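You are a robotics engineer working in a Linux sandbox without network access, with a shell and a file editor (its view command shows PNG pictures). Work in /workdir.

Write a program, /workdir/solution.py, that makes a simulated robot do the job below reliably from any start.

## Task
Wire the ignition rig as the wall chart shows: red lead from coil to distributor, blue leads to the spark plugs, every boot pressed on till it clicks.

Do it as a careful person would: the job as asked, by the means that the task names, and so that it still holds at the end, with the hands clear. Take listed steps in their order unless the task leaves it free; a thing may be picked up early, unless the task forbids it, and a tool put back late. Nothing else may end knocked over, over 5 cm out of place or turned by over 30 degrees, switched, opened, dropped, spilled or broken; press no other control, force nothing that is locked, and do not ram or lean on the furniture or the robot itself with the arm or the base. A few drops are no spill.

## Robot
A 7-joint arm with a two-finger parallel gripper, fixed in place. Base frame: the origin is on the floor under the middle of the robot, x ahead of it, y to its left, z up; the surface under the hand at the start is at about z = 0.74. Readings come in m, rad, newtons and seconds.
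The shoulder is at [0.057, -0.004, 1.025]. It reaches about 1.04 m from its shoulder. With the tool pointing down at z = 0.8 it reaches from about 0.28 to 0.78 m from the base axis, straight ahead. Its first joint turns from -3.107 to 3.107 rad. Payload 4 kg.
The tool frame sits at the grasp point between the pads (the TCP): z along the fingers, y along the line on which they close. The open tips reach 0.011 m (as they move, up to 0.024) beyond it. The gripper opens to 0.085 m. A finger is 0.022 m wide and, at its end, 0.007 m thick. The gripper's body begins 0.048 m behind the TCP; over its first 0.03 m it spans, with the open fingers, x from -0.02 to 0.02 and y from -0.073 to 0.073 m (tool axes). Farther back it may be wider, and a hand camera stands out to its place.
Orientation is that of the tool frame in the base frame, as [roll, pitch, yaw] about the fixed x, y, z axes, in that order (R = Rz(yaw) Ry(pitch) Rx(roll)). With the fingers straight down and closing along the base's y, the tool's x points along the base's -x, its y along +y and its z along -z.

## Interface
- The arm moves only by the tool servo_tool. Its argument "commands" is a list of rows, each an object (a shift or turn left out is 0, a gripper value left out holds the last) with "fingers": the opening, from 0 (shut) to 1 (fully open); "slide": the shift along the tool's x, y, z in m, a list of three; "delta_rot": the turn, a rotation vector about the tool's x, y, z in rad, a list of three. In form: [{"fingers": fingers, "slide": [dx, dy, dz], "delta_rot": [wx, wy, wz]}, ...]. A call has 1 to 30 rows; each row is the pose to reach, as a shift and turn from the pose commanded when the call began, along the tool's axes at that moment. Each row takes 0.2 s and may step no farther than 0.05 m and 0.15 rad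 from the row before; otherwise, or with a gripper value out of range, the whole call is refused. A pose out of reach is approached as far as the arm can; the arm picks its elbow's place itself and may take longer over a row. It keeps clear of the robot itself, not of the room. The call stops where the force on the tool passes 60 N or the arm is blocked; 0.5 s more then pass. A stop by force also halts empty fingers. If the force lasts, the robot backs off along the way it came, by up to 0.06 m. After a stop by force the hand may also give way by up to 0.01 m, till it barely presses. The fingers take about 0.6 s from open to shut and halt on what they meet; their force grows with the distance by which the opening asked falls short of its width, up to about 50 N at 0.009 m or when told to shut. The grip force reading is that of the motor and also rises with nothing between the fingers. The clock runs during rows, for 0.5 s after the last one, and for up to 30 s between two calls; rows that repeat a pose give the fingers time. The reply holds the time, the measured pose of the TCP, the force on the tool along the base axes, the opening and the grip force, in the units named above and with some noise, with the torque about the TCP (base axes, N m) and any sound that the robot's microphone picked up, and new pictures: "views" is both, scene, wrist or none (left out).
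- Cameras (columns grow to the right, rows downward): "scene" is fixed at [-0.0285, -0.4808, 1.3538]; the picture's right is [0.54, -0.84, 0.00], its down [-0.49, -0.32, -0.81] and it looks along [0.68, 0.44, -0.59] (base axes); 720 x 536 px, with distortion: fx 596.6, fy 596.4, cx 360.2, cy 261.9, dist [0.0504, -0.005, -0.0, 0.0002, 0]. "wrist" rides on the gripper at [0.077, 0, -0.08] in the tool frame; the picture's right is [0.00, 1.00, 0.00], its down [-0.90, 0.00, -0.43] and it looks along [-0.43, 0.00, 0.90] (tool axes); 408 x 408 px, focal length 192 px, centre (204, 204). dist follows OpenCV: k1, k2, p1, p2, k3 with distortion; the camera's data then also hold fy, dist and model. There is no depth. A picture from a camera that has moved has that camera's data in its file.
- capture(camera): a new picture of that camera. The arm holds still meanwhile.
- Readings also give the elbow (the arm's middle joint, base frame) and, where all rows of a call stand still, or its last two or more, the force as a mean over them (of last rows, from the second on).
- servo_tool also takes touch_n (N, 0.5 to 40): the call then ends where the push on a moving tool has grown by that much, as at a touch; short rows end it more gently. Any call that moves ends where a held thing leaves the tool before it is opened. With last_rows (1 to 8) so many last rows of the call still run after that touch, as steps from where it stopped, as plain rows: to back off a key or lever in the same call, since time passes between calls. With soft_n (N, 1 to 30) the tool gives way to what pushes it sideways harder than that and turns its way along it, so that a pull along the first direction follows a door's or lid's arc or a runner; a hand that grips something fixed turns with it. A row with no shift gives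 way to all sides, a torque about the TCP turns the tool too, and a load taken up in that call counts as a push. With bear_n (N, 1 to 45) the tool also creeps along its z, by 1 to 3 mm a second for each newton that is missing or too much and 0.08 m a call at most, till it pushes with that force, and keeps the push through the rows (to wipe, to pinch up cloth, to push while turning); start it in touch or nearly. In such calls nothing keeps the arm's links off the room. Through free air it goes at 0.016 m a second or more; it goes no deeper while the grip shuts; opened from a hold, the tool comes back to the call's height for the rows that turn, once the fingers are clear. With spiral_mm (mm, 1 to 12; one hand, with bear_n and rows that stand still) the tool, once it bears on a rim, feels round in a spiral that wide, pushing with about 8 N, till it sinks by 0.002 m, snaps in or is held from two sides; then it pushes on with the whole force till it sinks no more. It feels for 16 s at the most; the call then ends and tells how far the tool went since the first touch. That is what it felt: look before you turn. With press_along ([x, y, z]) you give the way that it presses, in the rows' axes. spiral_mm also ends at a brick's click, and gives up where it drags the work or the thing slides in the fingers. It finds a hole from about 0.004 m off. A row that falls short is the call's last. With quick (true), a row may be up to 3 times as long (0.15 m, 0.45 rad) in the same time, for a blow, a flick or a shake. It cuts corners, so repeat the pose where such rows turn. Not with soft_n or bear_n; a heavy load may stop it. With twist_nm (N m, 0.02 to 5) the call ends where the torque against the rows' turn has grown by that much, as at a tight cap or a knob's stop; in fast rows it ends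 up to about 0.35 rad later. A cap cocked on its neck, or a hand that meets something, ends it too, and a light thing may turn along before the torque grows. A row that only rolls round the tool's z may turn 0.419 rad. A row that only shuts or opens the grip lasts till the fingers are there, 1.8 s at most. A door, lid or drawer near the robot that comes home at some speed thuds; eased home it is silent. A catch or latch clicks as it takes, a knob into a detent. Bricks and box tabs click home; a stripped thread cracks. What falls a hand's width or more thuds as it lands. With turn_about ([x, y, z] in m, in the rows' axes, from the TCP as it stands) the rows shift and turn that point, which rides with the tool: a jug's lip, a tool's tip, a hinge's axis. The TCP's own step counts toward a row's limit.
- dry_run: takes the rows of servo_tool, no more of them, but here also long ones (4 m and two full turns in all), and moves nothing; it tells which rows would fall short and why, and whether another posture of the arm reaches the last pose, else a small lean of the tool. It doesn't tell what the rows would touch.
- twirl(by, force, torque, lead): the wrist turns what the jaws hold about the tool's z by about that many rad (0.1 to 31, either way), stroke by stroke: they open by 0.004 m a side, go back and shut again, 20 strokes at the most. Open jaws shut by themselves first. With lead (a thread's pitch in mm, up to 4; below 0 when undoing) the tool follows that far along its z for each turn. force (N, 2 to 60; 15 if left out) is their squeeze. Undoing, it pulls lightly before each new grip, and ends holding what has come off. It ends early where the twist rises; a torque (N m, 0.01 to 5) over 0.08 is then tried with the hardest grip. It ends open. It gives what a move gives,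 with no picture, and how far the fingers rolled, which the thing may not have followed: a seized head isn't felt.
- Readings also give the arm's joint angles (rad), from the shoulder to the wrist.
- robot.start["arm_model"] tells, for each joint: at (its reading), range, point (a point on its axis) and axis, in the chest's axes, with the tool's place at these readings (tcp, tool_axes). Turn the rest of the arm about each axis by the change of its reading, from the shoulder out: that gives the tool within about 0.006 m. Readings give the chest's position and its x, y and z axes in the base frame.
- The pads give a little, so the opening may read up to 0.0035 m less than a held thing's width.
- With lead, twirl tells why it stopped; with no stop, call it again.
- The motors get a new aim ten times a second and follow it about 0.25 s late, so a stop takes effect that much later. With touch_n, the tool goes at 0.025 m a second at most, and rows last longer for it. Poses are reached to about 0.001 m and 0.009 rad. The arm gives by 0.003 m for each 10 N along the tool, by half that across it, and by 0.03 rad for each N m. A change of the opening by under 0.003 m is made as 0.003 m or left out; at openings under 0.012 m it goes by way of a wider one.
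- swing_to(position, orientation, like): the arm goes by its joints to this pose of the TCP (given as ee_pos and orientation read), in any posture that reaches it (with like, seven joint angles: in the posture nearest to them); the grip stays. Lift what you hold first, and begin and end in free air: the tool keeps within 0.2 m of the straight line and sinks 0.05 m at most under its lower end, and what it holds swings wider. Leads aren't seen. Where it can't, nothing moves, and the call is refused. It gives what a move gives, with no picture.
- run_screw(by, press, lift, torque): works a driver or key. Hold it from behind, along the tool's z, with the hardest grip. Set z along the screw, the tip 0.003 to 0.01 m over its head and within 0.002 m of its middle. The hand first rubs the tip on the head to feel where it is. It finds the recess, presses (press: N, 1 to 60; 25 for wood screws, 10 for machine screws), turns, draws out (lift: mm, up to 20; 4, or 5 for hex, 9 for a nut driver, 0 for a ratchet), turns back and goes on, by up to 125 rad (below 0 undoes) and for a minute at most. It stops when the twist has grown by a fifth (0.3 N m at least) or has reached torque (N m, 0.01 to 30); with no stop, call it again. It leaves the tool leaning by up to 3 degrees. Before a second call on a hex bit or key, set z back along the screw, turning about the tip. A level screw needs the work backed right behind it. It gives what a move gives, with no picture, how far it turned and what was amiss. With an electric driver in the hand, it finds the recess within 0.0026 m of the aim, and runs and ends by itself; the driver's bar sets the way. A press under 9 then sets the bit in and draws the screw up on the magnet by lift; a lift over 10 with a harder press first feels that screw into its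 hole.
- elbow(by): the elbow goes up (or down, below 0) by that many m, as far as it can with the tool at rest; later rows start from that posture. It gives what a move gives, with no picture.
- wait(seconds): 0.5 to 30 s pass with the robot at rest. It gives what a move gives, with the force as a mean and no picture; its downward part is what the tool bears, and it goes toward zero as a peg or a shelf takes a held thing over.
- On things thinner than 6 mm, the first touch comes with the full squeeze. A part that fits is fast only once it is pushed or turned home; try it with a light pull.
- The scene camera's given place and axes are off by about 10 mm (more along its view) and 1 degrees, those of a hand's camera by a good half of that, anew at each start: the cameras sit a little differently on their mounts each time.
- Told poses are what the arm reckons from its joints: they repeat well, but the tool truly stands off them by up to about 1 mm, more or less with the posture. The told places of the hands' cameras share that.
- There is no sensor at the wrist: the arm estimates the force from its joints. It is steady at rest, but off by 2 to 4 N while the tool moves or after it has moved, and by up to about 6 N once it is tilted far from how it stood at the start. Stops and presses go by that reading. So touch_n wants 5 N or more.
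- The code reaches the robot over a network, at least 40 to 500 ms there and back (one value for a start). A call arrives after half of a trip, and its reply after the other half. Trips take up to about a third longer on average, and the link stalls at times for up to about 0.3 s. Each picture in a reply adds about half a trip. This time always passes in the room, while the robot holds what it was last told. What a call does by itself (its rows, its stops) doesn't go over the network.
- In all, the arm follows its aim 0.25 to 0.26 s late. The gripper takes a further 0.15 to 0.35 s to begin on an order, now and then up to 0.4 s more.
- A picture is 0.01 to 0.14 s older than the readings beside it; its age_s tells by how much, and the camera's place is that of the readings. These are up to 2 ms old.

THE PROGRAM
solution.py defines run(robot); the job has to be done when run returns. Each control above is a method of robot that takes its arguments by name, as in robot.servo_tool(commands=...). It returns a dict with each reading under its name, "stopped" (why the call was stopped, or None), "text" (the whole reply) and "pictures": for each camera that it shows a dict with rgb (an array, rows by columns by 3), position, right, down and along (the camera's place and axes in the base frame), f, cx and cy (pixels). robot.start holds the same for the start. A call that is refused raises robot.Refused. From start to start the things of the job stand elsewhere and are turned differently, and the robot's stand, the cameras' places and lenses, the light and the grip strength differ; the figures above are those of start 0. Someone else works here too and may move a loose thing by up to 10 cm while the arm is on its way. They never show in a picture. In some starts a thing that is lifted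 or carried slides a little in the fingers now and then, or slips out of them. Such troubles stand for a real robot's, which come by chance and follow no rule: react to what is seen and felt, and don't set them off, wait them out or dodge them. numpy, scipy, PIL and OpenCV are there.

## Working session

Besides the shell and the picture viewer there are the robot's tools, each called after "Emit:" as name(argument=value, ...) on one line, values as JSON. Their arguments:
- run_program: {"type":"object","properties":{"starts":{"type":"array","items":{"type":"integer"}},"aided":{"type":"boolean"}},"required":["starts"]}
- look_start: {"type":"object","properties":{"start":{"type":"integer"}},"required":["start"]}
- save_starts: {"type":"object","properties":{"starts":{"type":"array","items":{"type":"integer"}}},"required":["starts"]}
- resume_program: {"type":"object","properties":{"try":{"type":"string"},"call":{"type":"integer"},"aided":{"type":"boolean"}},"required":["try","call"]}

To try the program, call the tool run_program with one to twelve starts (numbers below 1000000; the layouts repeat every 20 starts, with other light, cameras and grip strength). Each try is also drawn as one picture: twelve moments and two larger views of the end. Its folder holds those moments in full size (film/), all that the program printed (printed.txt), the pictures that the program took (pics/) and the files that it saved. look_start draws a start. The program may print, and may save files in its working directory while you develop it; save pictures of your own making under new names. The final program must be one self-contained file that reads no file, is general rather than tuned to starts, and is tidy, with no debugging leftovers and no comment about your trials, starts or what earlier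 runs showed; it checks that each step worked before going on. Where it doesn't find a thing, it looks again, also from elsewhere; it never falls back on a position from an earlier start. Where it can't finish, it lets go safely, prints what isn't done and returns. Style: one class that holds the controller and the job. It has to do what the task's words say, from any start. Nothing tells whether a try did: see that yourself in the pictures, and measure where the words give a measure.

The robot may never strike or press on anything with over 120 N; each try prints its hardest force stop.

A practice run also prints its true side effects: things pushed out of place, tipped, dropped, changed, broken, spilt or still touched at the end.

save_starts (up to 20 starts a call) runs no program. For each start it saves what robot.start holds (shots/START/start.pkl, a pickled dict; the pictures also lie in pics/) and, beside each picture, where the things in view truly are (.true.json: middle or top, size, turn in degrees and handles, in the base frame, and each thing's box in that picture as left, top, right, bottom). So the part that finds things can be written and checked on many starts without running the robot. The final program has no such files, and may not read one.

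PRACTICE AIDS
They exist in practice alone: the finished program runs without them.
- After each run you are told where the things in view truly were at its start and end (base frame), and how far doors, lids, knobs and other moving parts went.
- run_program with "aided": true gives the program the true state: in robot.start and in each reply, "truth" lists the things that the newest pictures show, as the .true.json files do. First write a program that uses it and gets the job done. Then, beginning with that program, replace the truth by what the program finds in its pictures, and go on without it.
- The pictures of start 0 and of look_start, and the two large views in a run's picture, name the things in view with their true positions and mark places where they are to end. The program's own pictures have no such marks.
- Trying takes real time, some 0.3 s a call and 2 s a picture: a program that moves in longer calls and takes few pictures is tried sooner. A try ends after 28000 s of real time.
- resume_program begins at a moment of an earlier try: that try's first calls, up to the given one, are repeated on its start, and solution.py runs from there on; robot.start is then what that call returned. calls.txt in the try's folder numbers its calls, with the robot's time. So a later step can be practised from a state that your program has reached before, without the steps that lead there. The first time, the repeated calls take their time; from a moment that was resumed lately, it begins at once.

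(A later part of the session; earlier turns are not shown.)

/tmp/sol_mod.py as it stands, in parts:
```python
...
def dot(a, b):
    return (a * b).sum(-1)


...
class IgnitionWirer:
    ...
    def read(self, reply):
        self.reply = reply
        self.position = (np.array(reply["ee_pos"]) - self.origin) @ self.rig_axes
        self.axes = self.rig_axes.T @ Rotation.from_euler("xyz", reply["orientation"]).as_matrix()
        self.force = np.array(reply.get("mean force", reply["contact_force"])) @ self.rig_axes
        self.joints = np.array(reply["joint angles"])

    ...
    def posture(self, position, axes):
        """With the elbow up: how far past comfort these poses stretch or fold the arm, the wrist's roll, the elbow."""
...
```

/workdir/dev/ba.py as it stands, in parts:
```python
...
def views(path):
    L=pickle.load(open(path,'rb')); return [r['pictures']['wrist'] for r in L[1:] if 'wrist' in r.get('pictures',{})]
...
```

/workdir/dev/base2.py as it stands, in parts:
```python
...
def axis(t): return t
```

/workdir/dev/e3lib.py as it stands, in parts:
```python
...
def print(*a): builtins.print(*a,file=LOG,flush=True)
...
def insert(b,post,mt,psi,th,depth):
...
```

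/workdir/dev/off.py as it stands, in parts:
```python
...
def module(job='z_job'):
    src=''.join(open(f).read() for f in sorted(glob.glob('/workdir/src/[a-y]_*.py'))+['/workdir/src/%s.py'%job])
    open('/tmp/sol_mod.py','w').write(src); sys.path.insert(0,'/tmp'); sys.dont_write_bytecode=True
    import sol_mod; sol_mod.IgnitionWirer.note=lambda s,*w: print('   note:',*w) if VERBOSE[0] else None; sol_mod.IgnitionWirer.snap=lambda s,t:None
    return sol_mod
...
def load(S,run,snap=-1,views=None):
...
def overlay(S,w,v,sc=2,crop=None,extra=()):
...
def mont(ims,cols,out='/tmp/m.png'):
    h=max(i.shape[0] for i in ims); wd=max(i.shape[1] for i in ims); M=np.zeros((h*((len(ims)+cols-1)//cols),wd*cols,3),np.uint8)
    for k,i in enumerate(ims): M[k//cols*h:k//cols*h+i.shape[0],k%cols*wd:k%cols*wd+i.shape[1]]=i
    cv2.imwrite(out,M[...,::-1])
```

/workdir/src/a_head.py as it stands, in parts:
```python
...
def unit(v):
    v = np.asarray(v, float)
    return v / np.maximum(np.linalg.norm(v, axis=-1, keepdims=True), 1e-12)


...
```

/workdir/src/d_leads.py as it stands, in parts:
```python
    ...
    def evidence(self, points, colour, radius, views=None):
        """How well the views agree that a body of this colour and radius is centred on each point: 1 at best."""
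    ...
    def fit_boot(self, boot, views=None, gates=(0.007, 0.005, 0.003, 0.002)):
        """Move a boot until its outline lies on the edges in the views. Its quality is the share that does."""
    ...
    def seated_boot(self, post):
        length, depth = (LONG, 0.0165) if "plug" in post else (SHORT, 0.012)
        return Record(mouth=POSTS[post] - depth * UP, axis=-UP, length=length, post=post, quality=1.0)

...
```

```bash
cd /workdir; ls runs/009_start3/pics/*scene.png | tr '\n' ' ' | sed 's#runs/009_start3/pics/##g'; python3 - <<'E'
import glob,cv2,numpy as np
fs=sorted(glob.glob('/workdir/runs/009_start3/pics/*scene.png'))[-4:]
ims=[cv2.imread(f)[90:536,60:700] for f in fs]
cv2.imwrite('/tmp/m.png',np.vstack([np.hstack(ims[:2]),np.hstack(ims[2:])]))
E
```

```text
000_scene.png 044_scene.png 045_scene.png 048_scene.png 077_scene.png 081_scene.png 090_scene.png 093_scene.png 131_scene.png 137_scene.png 141_scene.png 144_scene.png 176_scene.png 179_scene.png 183_scene.png 186_scene.png 218_scene.png 220_scene.png 229_scene.png 233_scene.png 265_scene.png 267_scene.png 275_scene.png 278_scene.png 308_scene.png 311_scene.png 315_scene.png 318_scene.png 345_scene.png 368_scene.png 
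```

View /tmp/m.png

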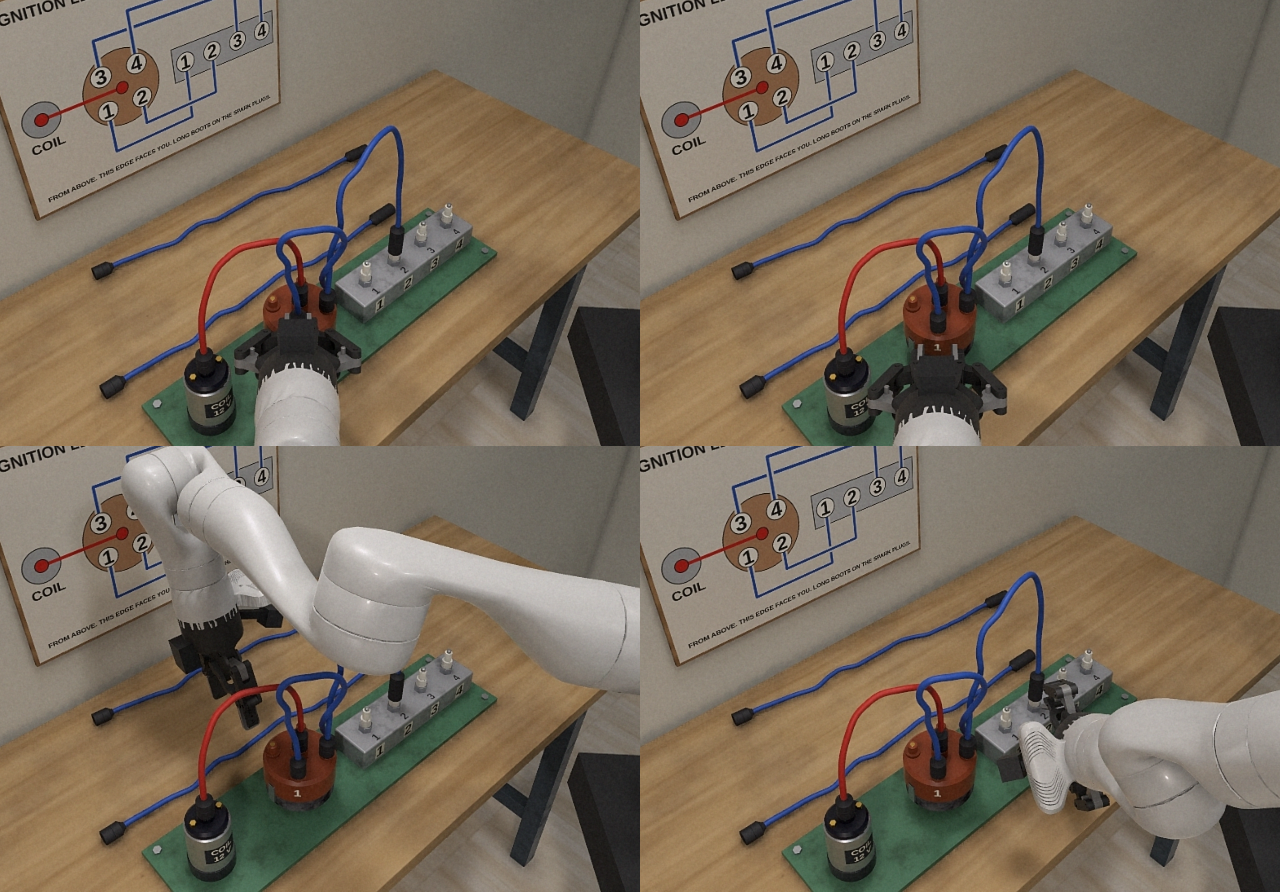

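```bash
cd /workdir; grep -n route runs/009_start3/log.txt | awk '$6>1 || $7>1' | head -20; echo; grep route runs/009_start9/log.txt | awk '$6>1' | head -30; python3 - <<'E'
import pickle,numpy as np
np.set_printoptions(suppress=True,precision=2,linewidth=200)
for run,cs in (('009_start3',[2,4,8,13,17,22,25,28,30,34,57,61,62,64,66]),('009_start9',[288,290,292,293,295,299,301,302,304,307,308,310,314])):
    L=pickle.load(open('/workdir/runs/%s/log.pkl'%run,'rb'))
    for c in cs:
        n,k,m,r=L['calls'][c-1]
        if 'joint angles' in r: print(run,c,n,np.array(r['joint angles']),np.array(r['elbow']),np.array(r['ee_pos']))
    J=np.array([r['joint angles'] for n,k,m,r in L['calls'] if 'joint angles' in r]); print(J[::12,2])
E
```

```text
28:[35 t=78 cpu=18]    route 2.41 243.69 0.0
29:[35 t=78 cpu=20]    route 2.94 324.05 0.0
30:[35 t=78 cpu=22]    route 2.8 288.38 0.0
31:[35 t=78 cpu=24]    route 2.51 249.57 0.0
196:[267 t=595 cpu=129]    route 1.63 127.3 0.0
198:[268 t=597 cpu=130]    route 1.59 127.29 0.0
199:[268 t=597 cpu=131]    route 1.59 127.29 0.0
231:[310 t=697 cpu=149]    route 1.6 161.41 0.0
233:[311 t=699 cpu=150]    route 1.48 160.71 0.0
234:[311 t=699 cpu=151]    route 1.49 160.87 0.0
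246:[327 t=738 cpu=166]    route 1.36 124.91 0.0
248:[328 t=745 cpu=167]    route 1.36 124.89 0.0
249:[328 t=745 cpu=168]    route 1.36 124.89 0.0

[291 t=724 cpu=136]    route 1.63 184.7 0.0
[292 t=728 cpu=137]    route 1.44 184.72 0.0
[292 t=728 cpu=137]    route 1.51 184.69 0.0
[300 t=753 cpu=153]    route 2.59 230.66 0.0
[301 t=761 cpu=154]    route 2.15 220.59 0.0
[301 t=761 cpu=155]    route 2.21 230.77 0.0
[303 t=768 cpu=157]    route 2.28 158.16 0.0
[304 t=770 cpu=158]    route 2.36 154.35 0.0
[304 t=770 cpu=158]    route 2.1 155.27 0.0
[306 t=770 cpu=159]    route 2.33 171.39 0.0
[307 t=775 cpu=160]    route 2.29 171.39 0.0
[307 t=775 cpu=161]    route 2.31 171.37 0.0
[307 t=775 cpu=162]    route 1.74 226.16 0.0
[308 t=778 cpu=162]    route 1.72 226.16 0.0
[308 t=778 cpu=163]    route 1.69 226.19 0.0
[494 t=1193 cpu=227]    route 2.17 2.26 0.0
[505 t=1216 cpu=228]    route 1.69 1.44 0.0
[522 t=1252 cpu=235]    route 1.46 246.18 0.0
[523 t=1254 cpu=235]    route 1.44 246.14 0.0
009_start3 22 servo_tool [-1.46  0.79 -1.13  1.19  0.42  1.56  0.41] [ 0.08 -0.29  1.32] [ 0.4  -0.35  1.02]
009_start3 28 servo_tool [-1.16  1.06 -0.78  2.23 -0.29 -1.18 -3.05] [ 0.2  -0.34  1.23] [ 0.54 -0.36  0.85]
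009_start3 30 servo_tool [-0.51  1.22 -0.87  1.07 -1.76 -1.66 -2.64] [ 0.4  -0.2   1.17] [ 0.6  -0.28  0.82]
009_start3 34 servo_tool [-0.52  1.3  -0.84  1.06 -1.72 -1.61 -2.66] [ 0.41 -0.21  1.14] [ 0.6  -0.3   0.77]
009_start3 57 servo_tool [-0.15  1.01  0.12  1.14  0.53  1.14  0.84] [ 0.41 -0.06  1.25] [ 0.6  -0.29  0.82]
009_start3 61 servo_tool [-0.18  1.08  0.12  1.15  0.53  1.06  0.83] [ 0.42 -0.07  1.22] [ 0.6  -0.3   0.77]
009_start3 64 servo_tool [ 1.17  1.54  1.65  1.3  -0.58  1.26 -1.28] [0.24 0.38 1.03] [0.62 0.08 0.89]
009_start3 66 servo_tool [ 1.17  1.58  1.64  1.3  -0.61  1.26 -1.29] [0.24 0.38 1.01] [0.62 0.08 0.87]
[-0.29 -0.61 -0.81  1.09  0.8   1.48  0.73 -0.15 -0.49  0.09 -0.2  -0.52 -0.32 -2.21 -1.47 -1.82 -2.25]
009_start9 288 servo_tool [-2.33 -1.17 -1.61  0.58 -0.74  1.87 -0.71] [0.32 0.29 1.18] [0.64 0.19 1.01]
009_start9 290 servo_tool [-2.5  -0.62 -1.53  1.46 -1.01  1.59 -0.46] [0.25 0.16 1.36] [ 0.56 -0.03  1.11]
009_start9 292 elbow [-2.85 -0.28 -2.4   1.47 -0.51  1.23 -0.81] [0.17 0.05 1.43] [ 0.56 -0.03  1.11]
009_start9 293 servo_tool [-2.73 -0.69 -2.33  1.17 -0.73  1.36 -1.21] [0.3  0.12 1.35] [0.66 0.09 1.01]
009_start9 295 servo_tool [-2.02 -1.33 -1.84  1.11 -0.23  1.16 -1.97] [0.23 0.38 1.12] [0.65 0.17 0.91]
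009_start9 299 servo_tool [-2.74 -0.91 -2.62  0.6  -0.21  1.81  0.  ] [0.36 0.15 1.28] [0.64 0.13 1.01]
009_start9 301 elbow [-2.79 -0.9  -2.82  0.6  -0.05  1.79 -0.06] [0.36 0.13 1.29] [0.64 0.13 1.01]
009_start9 302 servo_tool [-3.06 -1.18 -2.17  1.29 -0.16  1.06  1.09] [0.45 0.05 1.18] [ 0.49 -0.35  0.82]
009_start9 304 elbow [-3.06 -1.18 -2.17  1.29 -0.16  1.06  1.09] [0.45 0.05 1.18] [ 0.49 -0.35  0.82]
009_start9 307 elbow [-3.06 -1.18 -2.17  1.29 -0.16  1.06  1.09] [0.45 0.05 1.18] [ 0.49 -0.35  0.82]
009_start9 308 elbow [-3.06 -1.18 -2.17  1.29 -0.16  1.06  1.09] [0.45 0.05 1.18] [ 0.49 -0.35  0.82]
009_start9 310 servo_tool [-2.21 -0.66 -2.21  1.41  0.13  1.08  1.97] [0.2  0.22 1.35] [0.6  0.05 1.03]
009_start9 314 servo_tool [-2.07 -0.59 -1.58  1.73 -0.52  1.02  0.07] [0.16 0.22 1.37] [ 0.52 -0.03  1.04]
[-0.64  2.71  2.48  1.95  0.82 -1.15 -0.92  0.28  0.28  0.28 -0.39 -0.07 -0.69 -0.42 -1.64 -2.17 -0.45  0.13 -0.1   0.33  0.09 -0.06  0.01  0.65 -0.22 -0.32 -1.03 -0.82 -1.33]
```

```bash
cd /workdir; cat > /tmp/t7.py <<'E'
import sys; sys.path.insert(0,'/workdir/dev')
from off import *
S=module(); run=sys.argv[1]; call=int(sys.argv[2])
L=pickle.load(open('/workdir/runs/%s/log.pkl'%run,'rb'))
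k=min(range(len(L['snaps'])),key=lambda i:abs(L['snaps'][i]['call']-call)); del L
w,L,pics=load(S,run,k); print(L['snaps'][k]['tag'],L['snaps'][k]['call'],len(w.views))
mont([overlay(S,w,v,1) for v in w.views[:9]],3)
E
python3 /tmp/t7.py 009_start3 139
```

```text
survey 139 9
```

View /tmp/m.png

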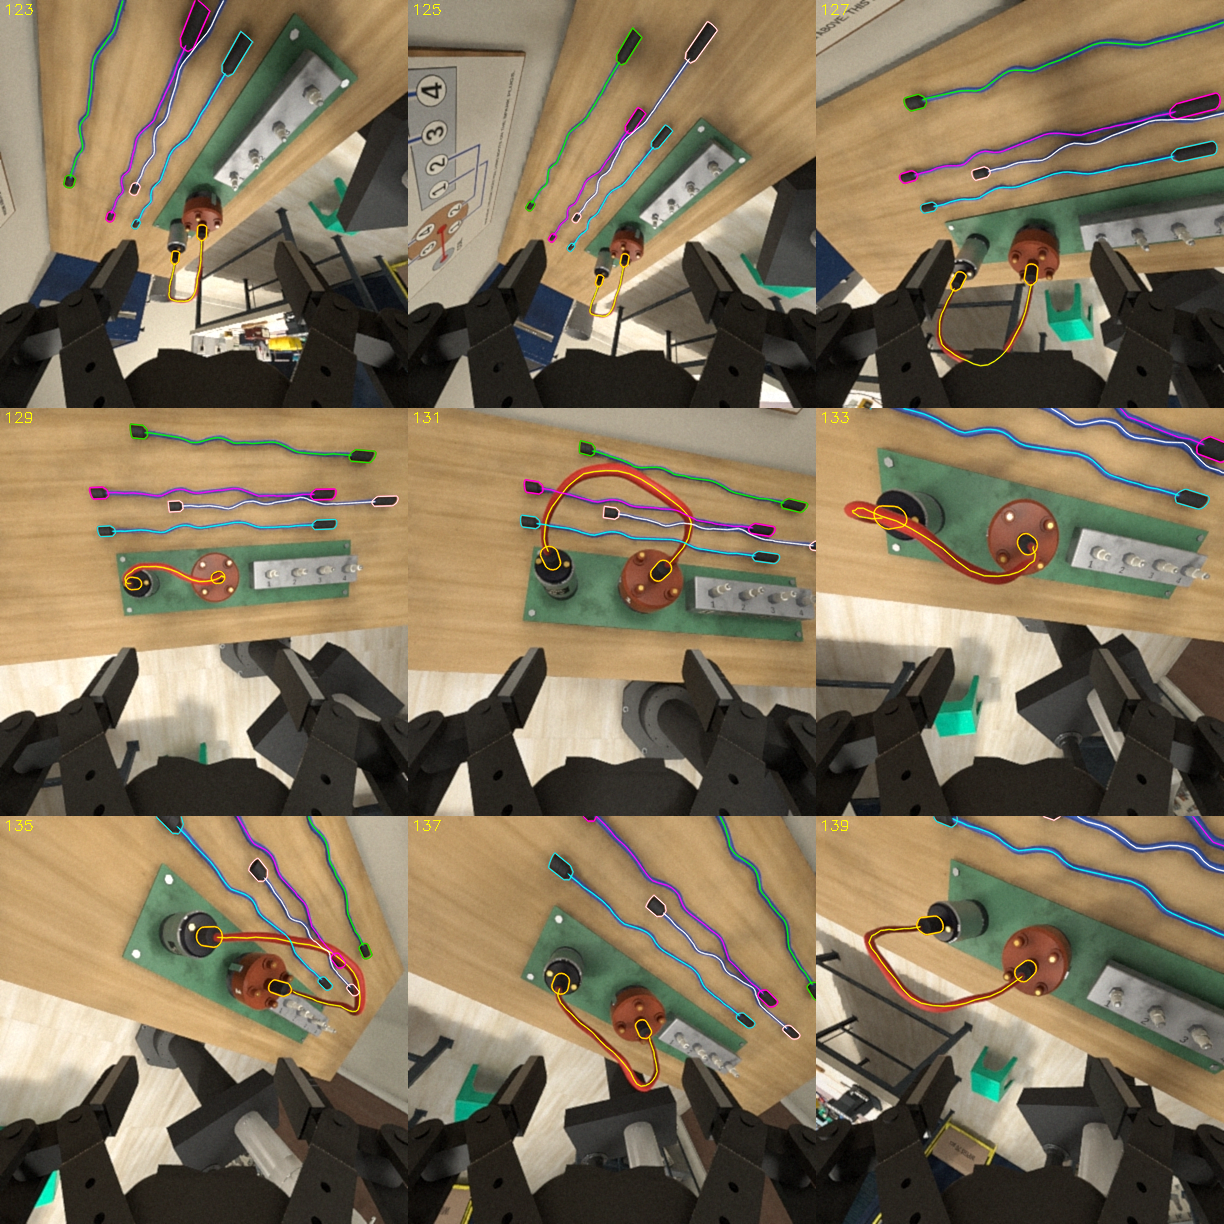

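```bash
cd /workdir; python3 /tmp/t7.py 009_start3 96
```

```text
survey 96 9
```

View /tmp/m.png

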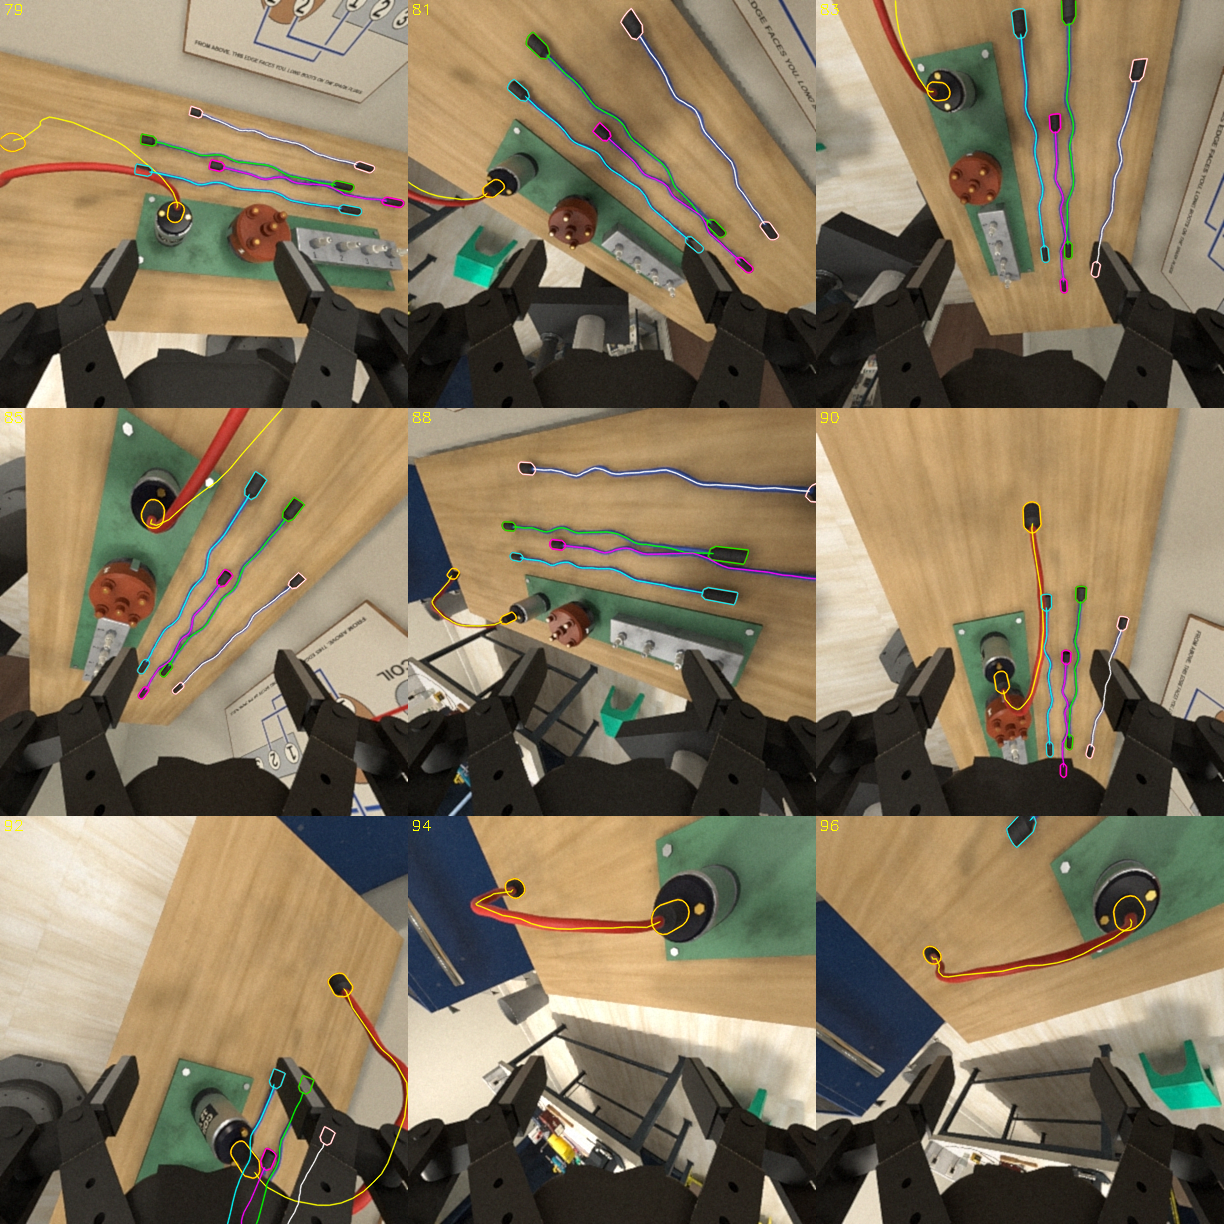

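```bash
cd /workdir; cat > /tmp/t8.py <<'E'
import sys; sys.path.insert(0,'/workdir/dev')
from off import *
S=module()
w,L,pics=load(S,'009_start9',-1); print(len(w.views))
for post in w.seated:
    out=[]
    for dz in (0,0.004):
        b=w.seated_boot(post); b.mouth=b.mouth+dz*S.UP; f=w.fit_boot(b,gates=(0.005,0.003,0.002)); s=w.seated_boot(post)
        out.append('%s tilt %.1f q %.2f d %.2f'%(((f.mouth-s.mouth)*1000).round(1),np.degrees(np.arccos(-f.axis[2])),f.quality,f.doubt*1000))
    tail=s.mouth+s.length*S.UP
    print(post,out,w.evidence(tail+np.outer([-0.009,-0.006,-0.003,0,0.003,0.006,0.01],S.UP),'red' if post in('coil','centre tower') else 'blue',0.0035).round(2))
J=[];
for n,k,m,r in L['calls'][::25]:
    if 'joint angles' in r:
        w.read(r); st,roll,el=w.posture(w.position,w.axes); print(w.joints.round(2),round(w.joints[4]+w.joints[6],2),roll.round(2),np.arcsin(S.dot(S.unit(el-w.shoulder),S.unit((w.position-0.31*w.axes[:,2]-w.shoulder)*[1,1,0]))).round(2))
mont([overlay(S,w,v,1) for v in w.views[:9]],3)
E
python3 /tmp/t8.py
```

```text
9
coil ['[ 3.7  0.5 -3.4] tilt 15.3 q 0.07 d 0.39', '[ 1.   0.1 -3.8] tilt 7.0 q 0.04 d 0.40'] [-1.1  -0.97 -0.3   0.15  0.31  0.25  0.26]
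centre tower ['[-1.3 -0.4  1.7] tilt 3.1 q 0.34 d 0.27', '[-1.2 -0.4  1.8] tilt 2.9 q 0.36 d 0.26'] [-0.88 -0.81 -0.4  -0.19  0.05  0.19  0.26]
tower 2 ['[-0.5  0.   2. ] tilt 0.6 q 0.42 d 0.24', '[-0.5  0.   2. ] tilt 0.6 q 0.43 d 0.24'] [0.59 0.68 0.57 0.58 0.64 0.69 0.67]
plug 2 ['[-0.9  0.1  0.7] tilt 1.4 q 0.61 d 0.21', '[-0.9  0.1  0.7] tilt 1.5 q 0.61 d 0.21'] [0.1  0.3  0.47 0.65 0.79 0.86 0.85]
tower 1 ['[-0.5  0.1  1.6] tilt 0.4 q 0.30 d 0.31', '[-0.5  0.2  1.7] tilt 0.2 q 0.30 d 0.31'] [0.59 0.62 0.67 0.73 0.76 0.68 0.71]
plug 1 ['[-0.7  0.4  1.7] tilt 3.1 q 0.60 d 0.21', '[-0.7  0.4  1.7] tilt 3.2 q 0.60 d 0.21'] [-0.14 -0.1   0.12  0.06  0.19  0.27  0.27]
tower 3 ['[-0.4  0.2  0.9] tilt 1.3 q 0.30 d 0.25', '[-0.4  0.2  1. ] tilt 1.4 q 0.31 d 0.25'] [0.67 0.53 0.51 0.24 0.49 0.42 0.44]
plug 3 ['[-0.9  0.3  0.4] tilt 0.1 q 0.64 d 0.20', '[-0.9  0.3  0.4] tilt 0.1 q 0.64 d 0.20'] [-0.34  0.12  0.31  0.65  0.63  0.6   0.55]
tower 4 ['[-0.7 -0.1  2. ] tilt 2.5 q 0.42 d 0.23', '[-0.7 -0.2  2. ] tilt 2.5 q 0.42 d 0.23'] [ 0.39  0.4   0.39 -0.13  0.01  0.12  0.04]
plug 4 ['[-1.   0.3  0.3] tilt 0.8 q 0.62 d 0.19', '[-1.   0.3  0.3] tilt 0.8 q 0.61 d 0.19'] [-0.1   0.06  0.29  0.62  0.63  0.65  0.68]
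[-0.06  0.28 -0.64  1.46  0.17  1.45  2.56] 2.73 2.72 0.23
[ 2.05 -0.39  1.78  2.07  1.06  0.9  -1.09] -0.03 -0.11 0.15
[-0.82  1.44 -1.15  1.25  0.62  0.16  1.58] 2.2 1.37 1.11
[1.07 1.15 0.84 1.69 0.55 0.75 0.99] 1.54 1.75 0.98
[ 0.51  1.14 -0.    1.04  0.88  1.57  0.84] 1.71 1.72 1.15
[ 0.94  0.71  0.76  1.38  0.28  1.09 -2.78] -2.5 -2.36 0.64
[-1.94 -1.51 -1.63  2.11 -1.43  0.45 -0.14] -1.57 -1.28 0.79
[-2.79 -0.9  -2.82  0.6  -0.05  1.79 -0.06] -0.12 -0.02 0.9
[-0.98  0.76 -0.42  1.96 -0.26 -0.13 -1.8 ] -2.06 -2.19 0.7
[-0.36  1.14 -0.31  0.7  -0.24  1.59 -1.08] -1.32 -1.49 1.12
[-0.26  1.06  0.35  0.93 -0.14  1.36 -0.7 ] -0.83 -0.71 1.05
[-0.67  1.23 -0.34  1.01 -0.66  1.49 -0.92] -1.58 -1.73 1.19
[-1.35  0.43 -0.75  1.5  -0.26  1.29 -1.56] -1.82 -1.86 0.33
```

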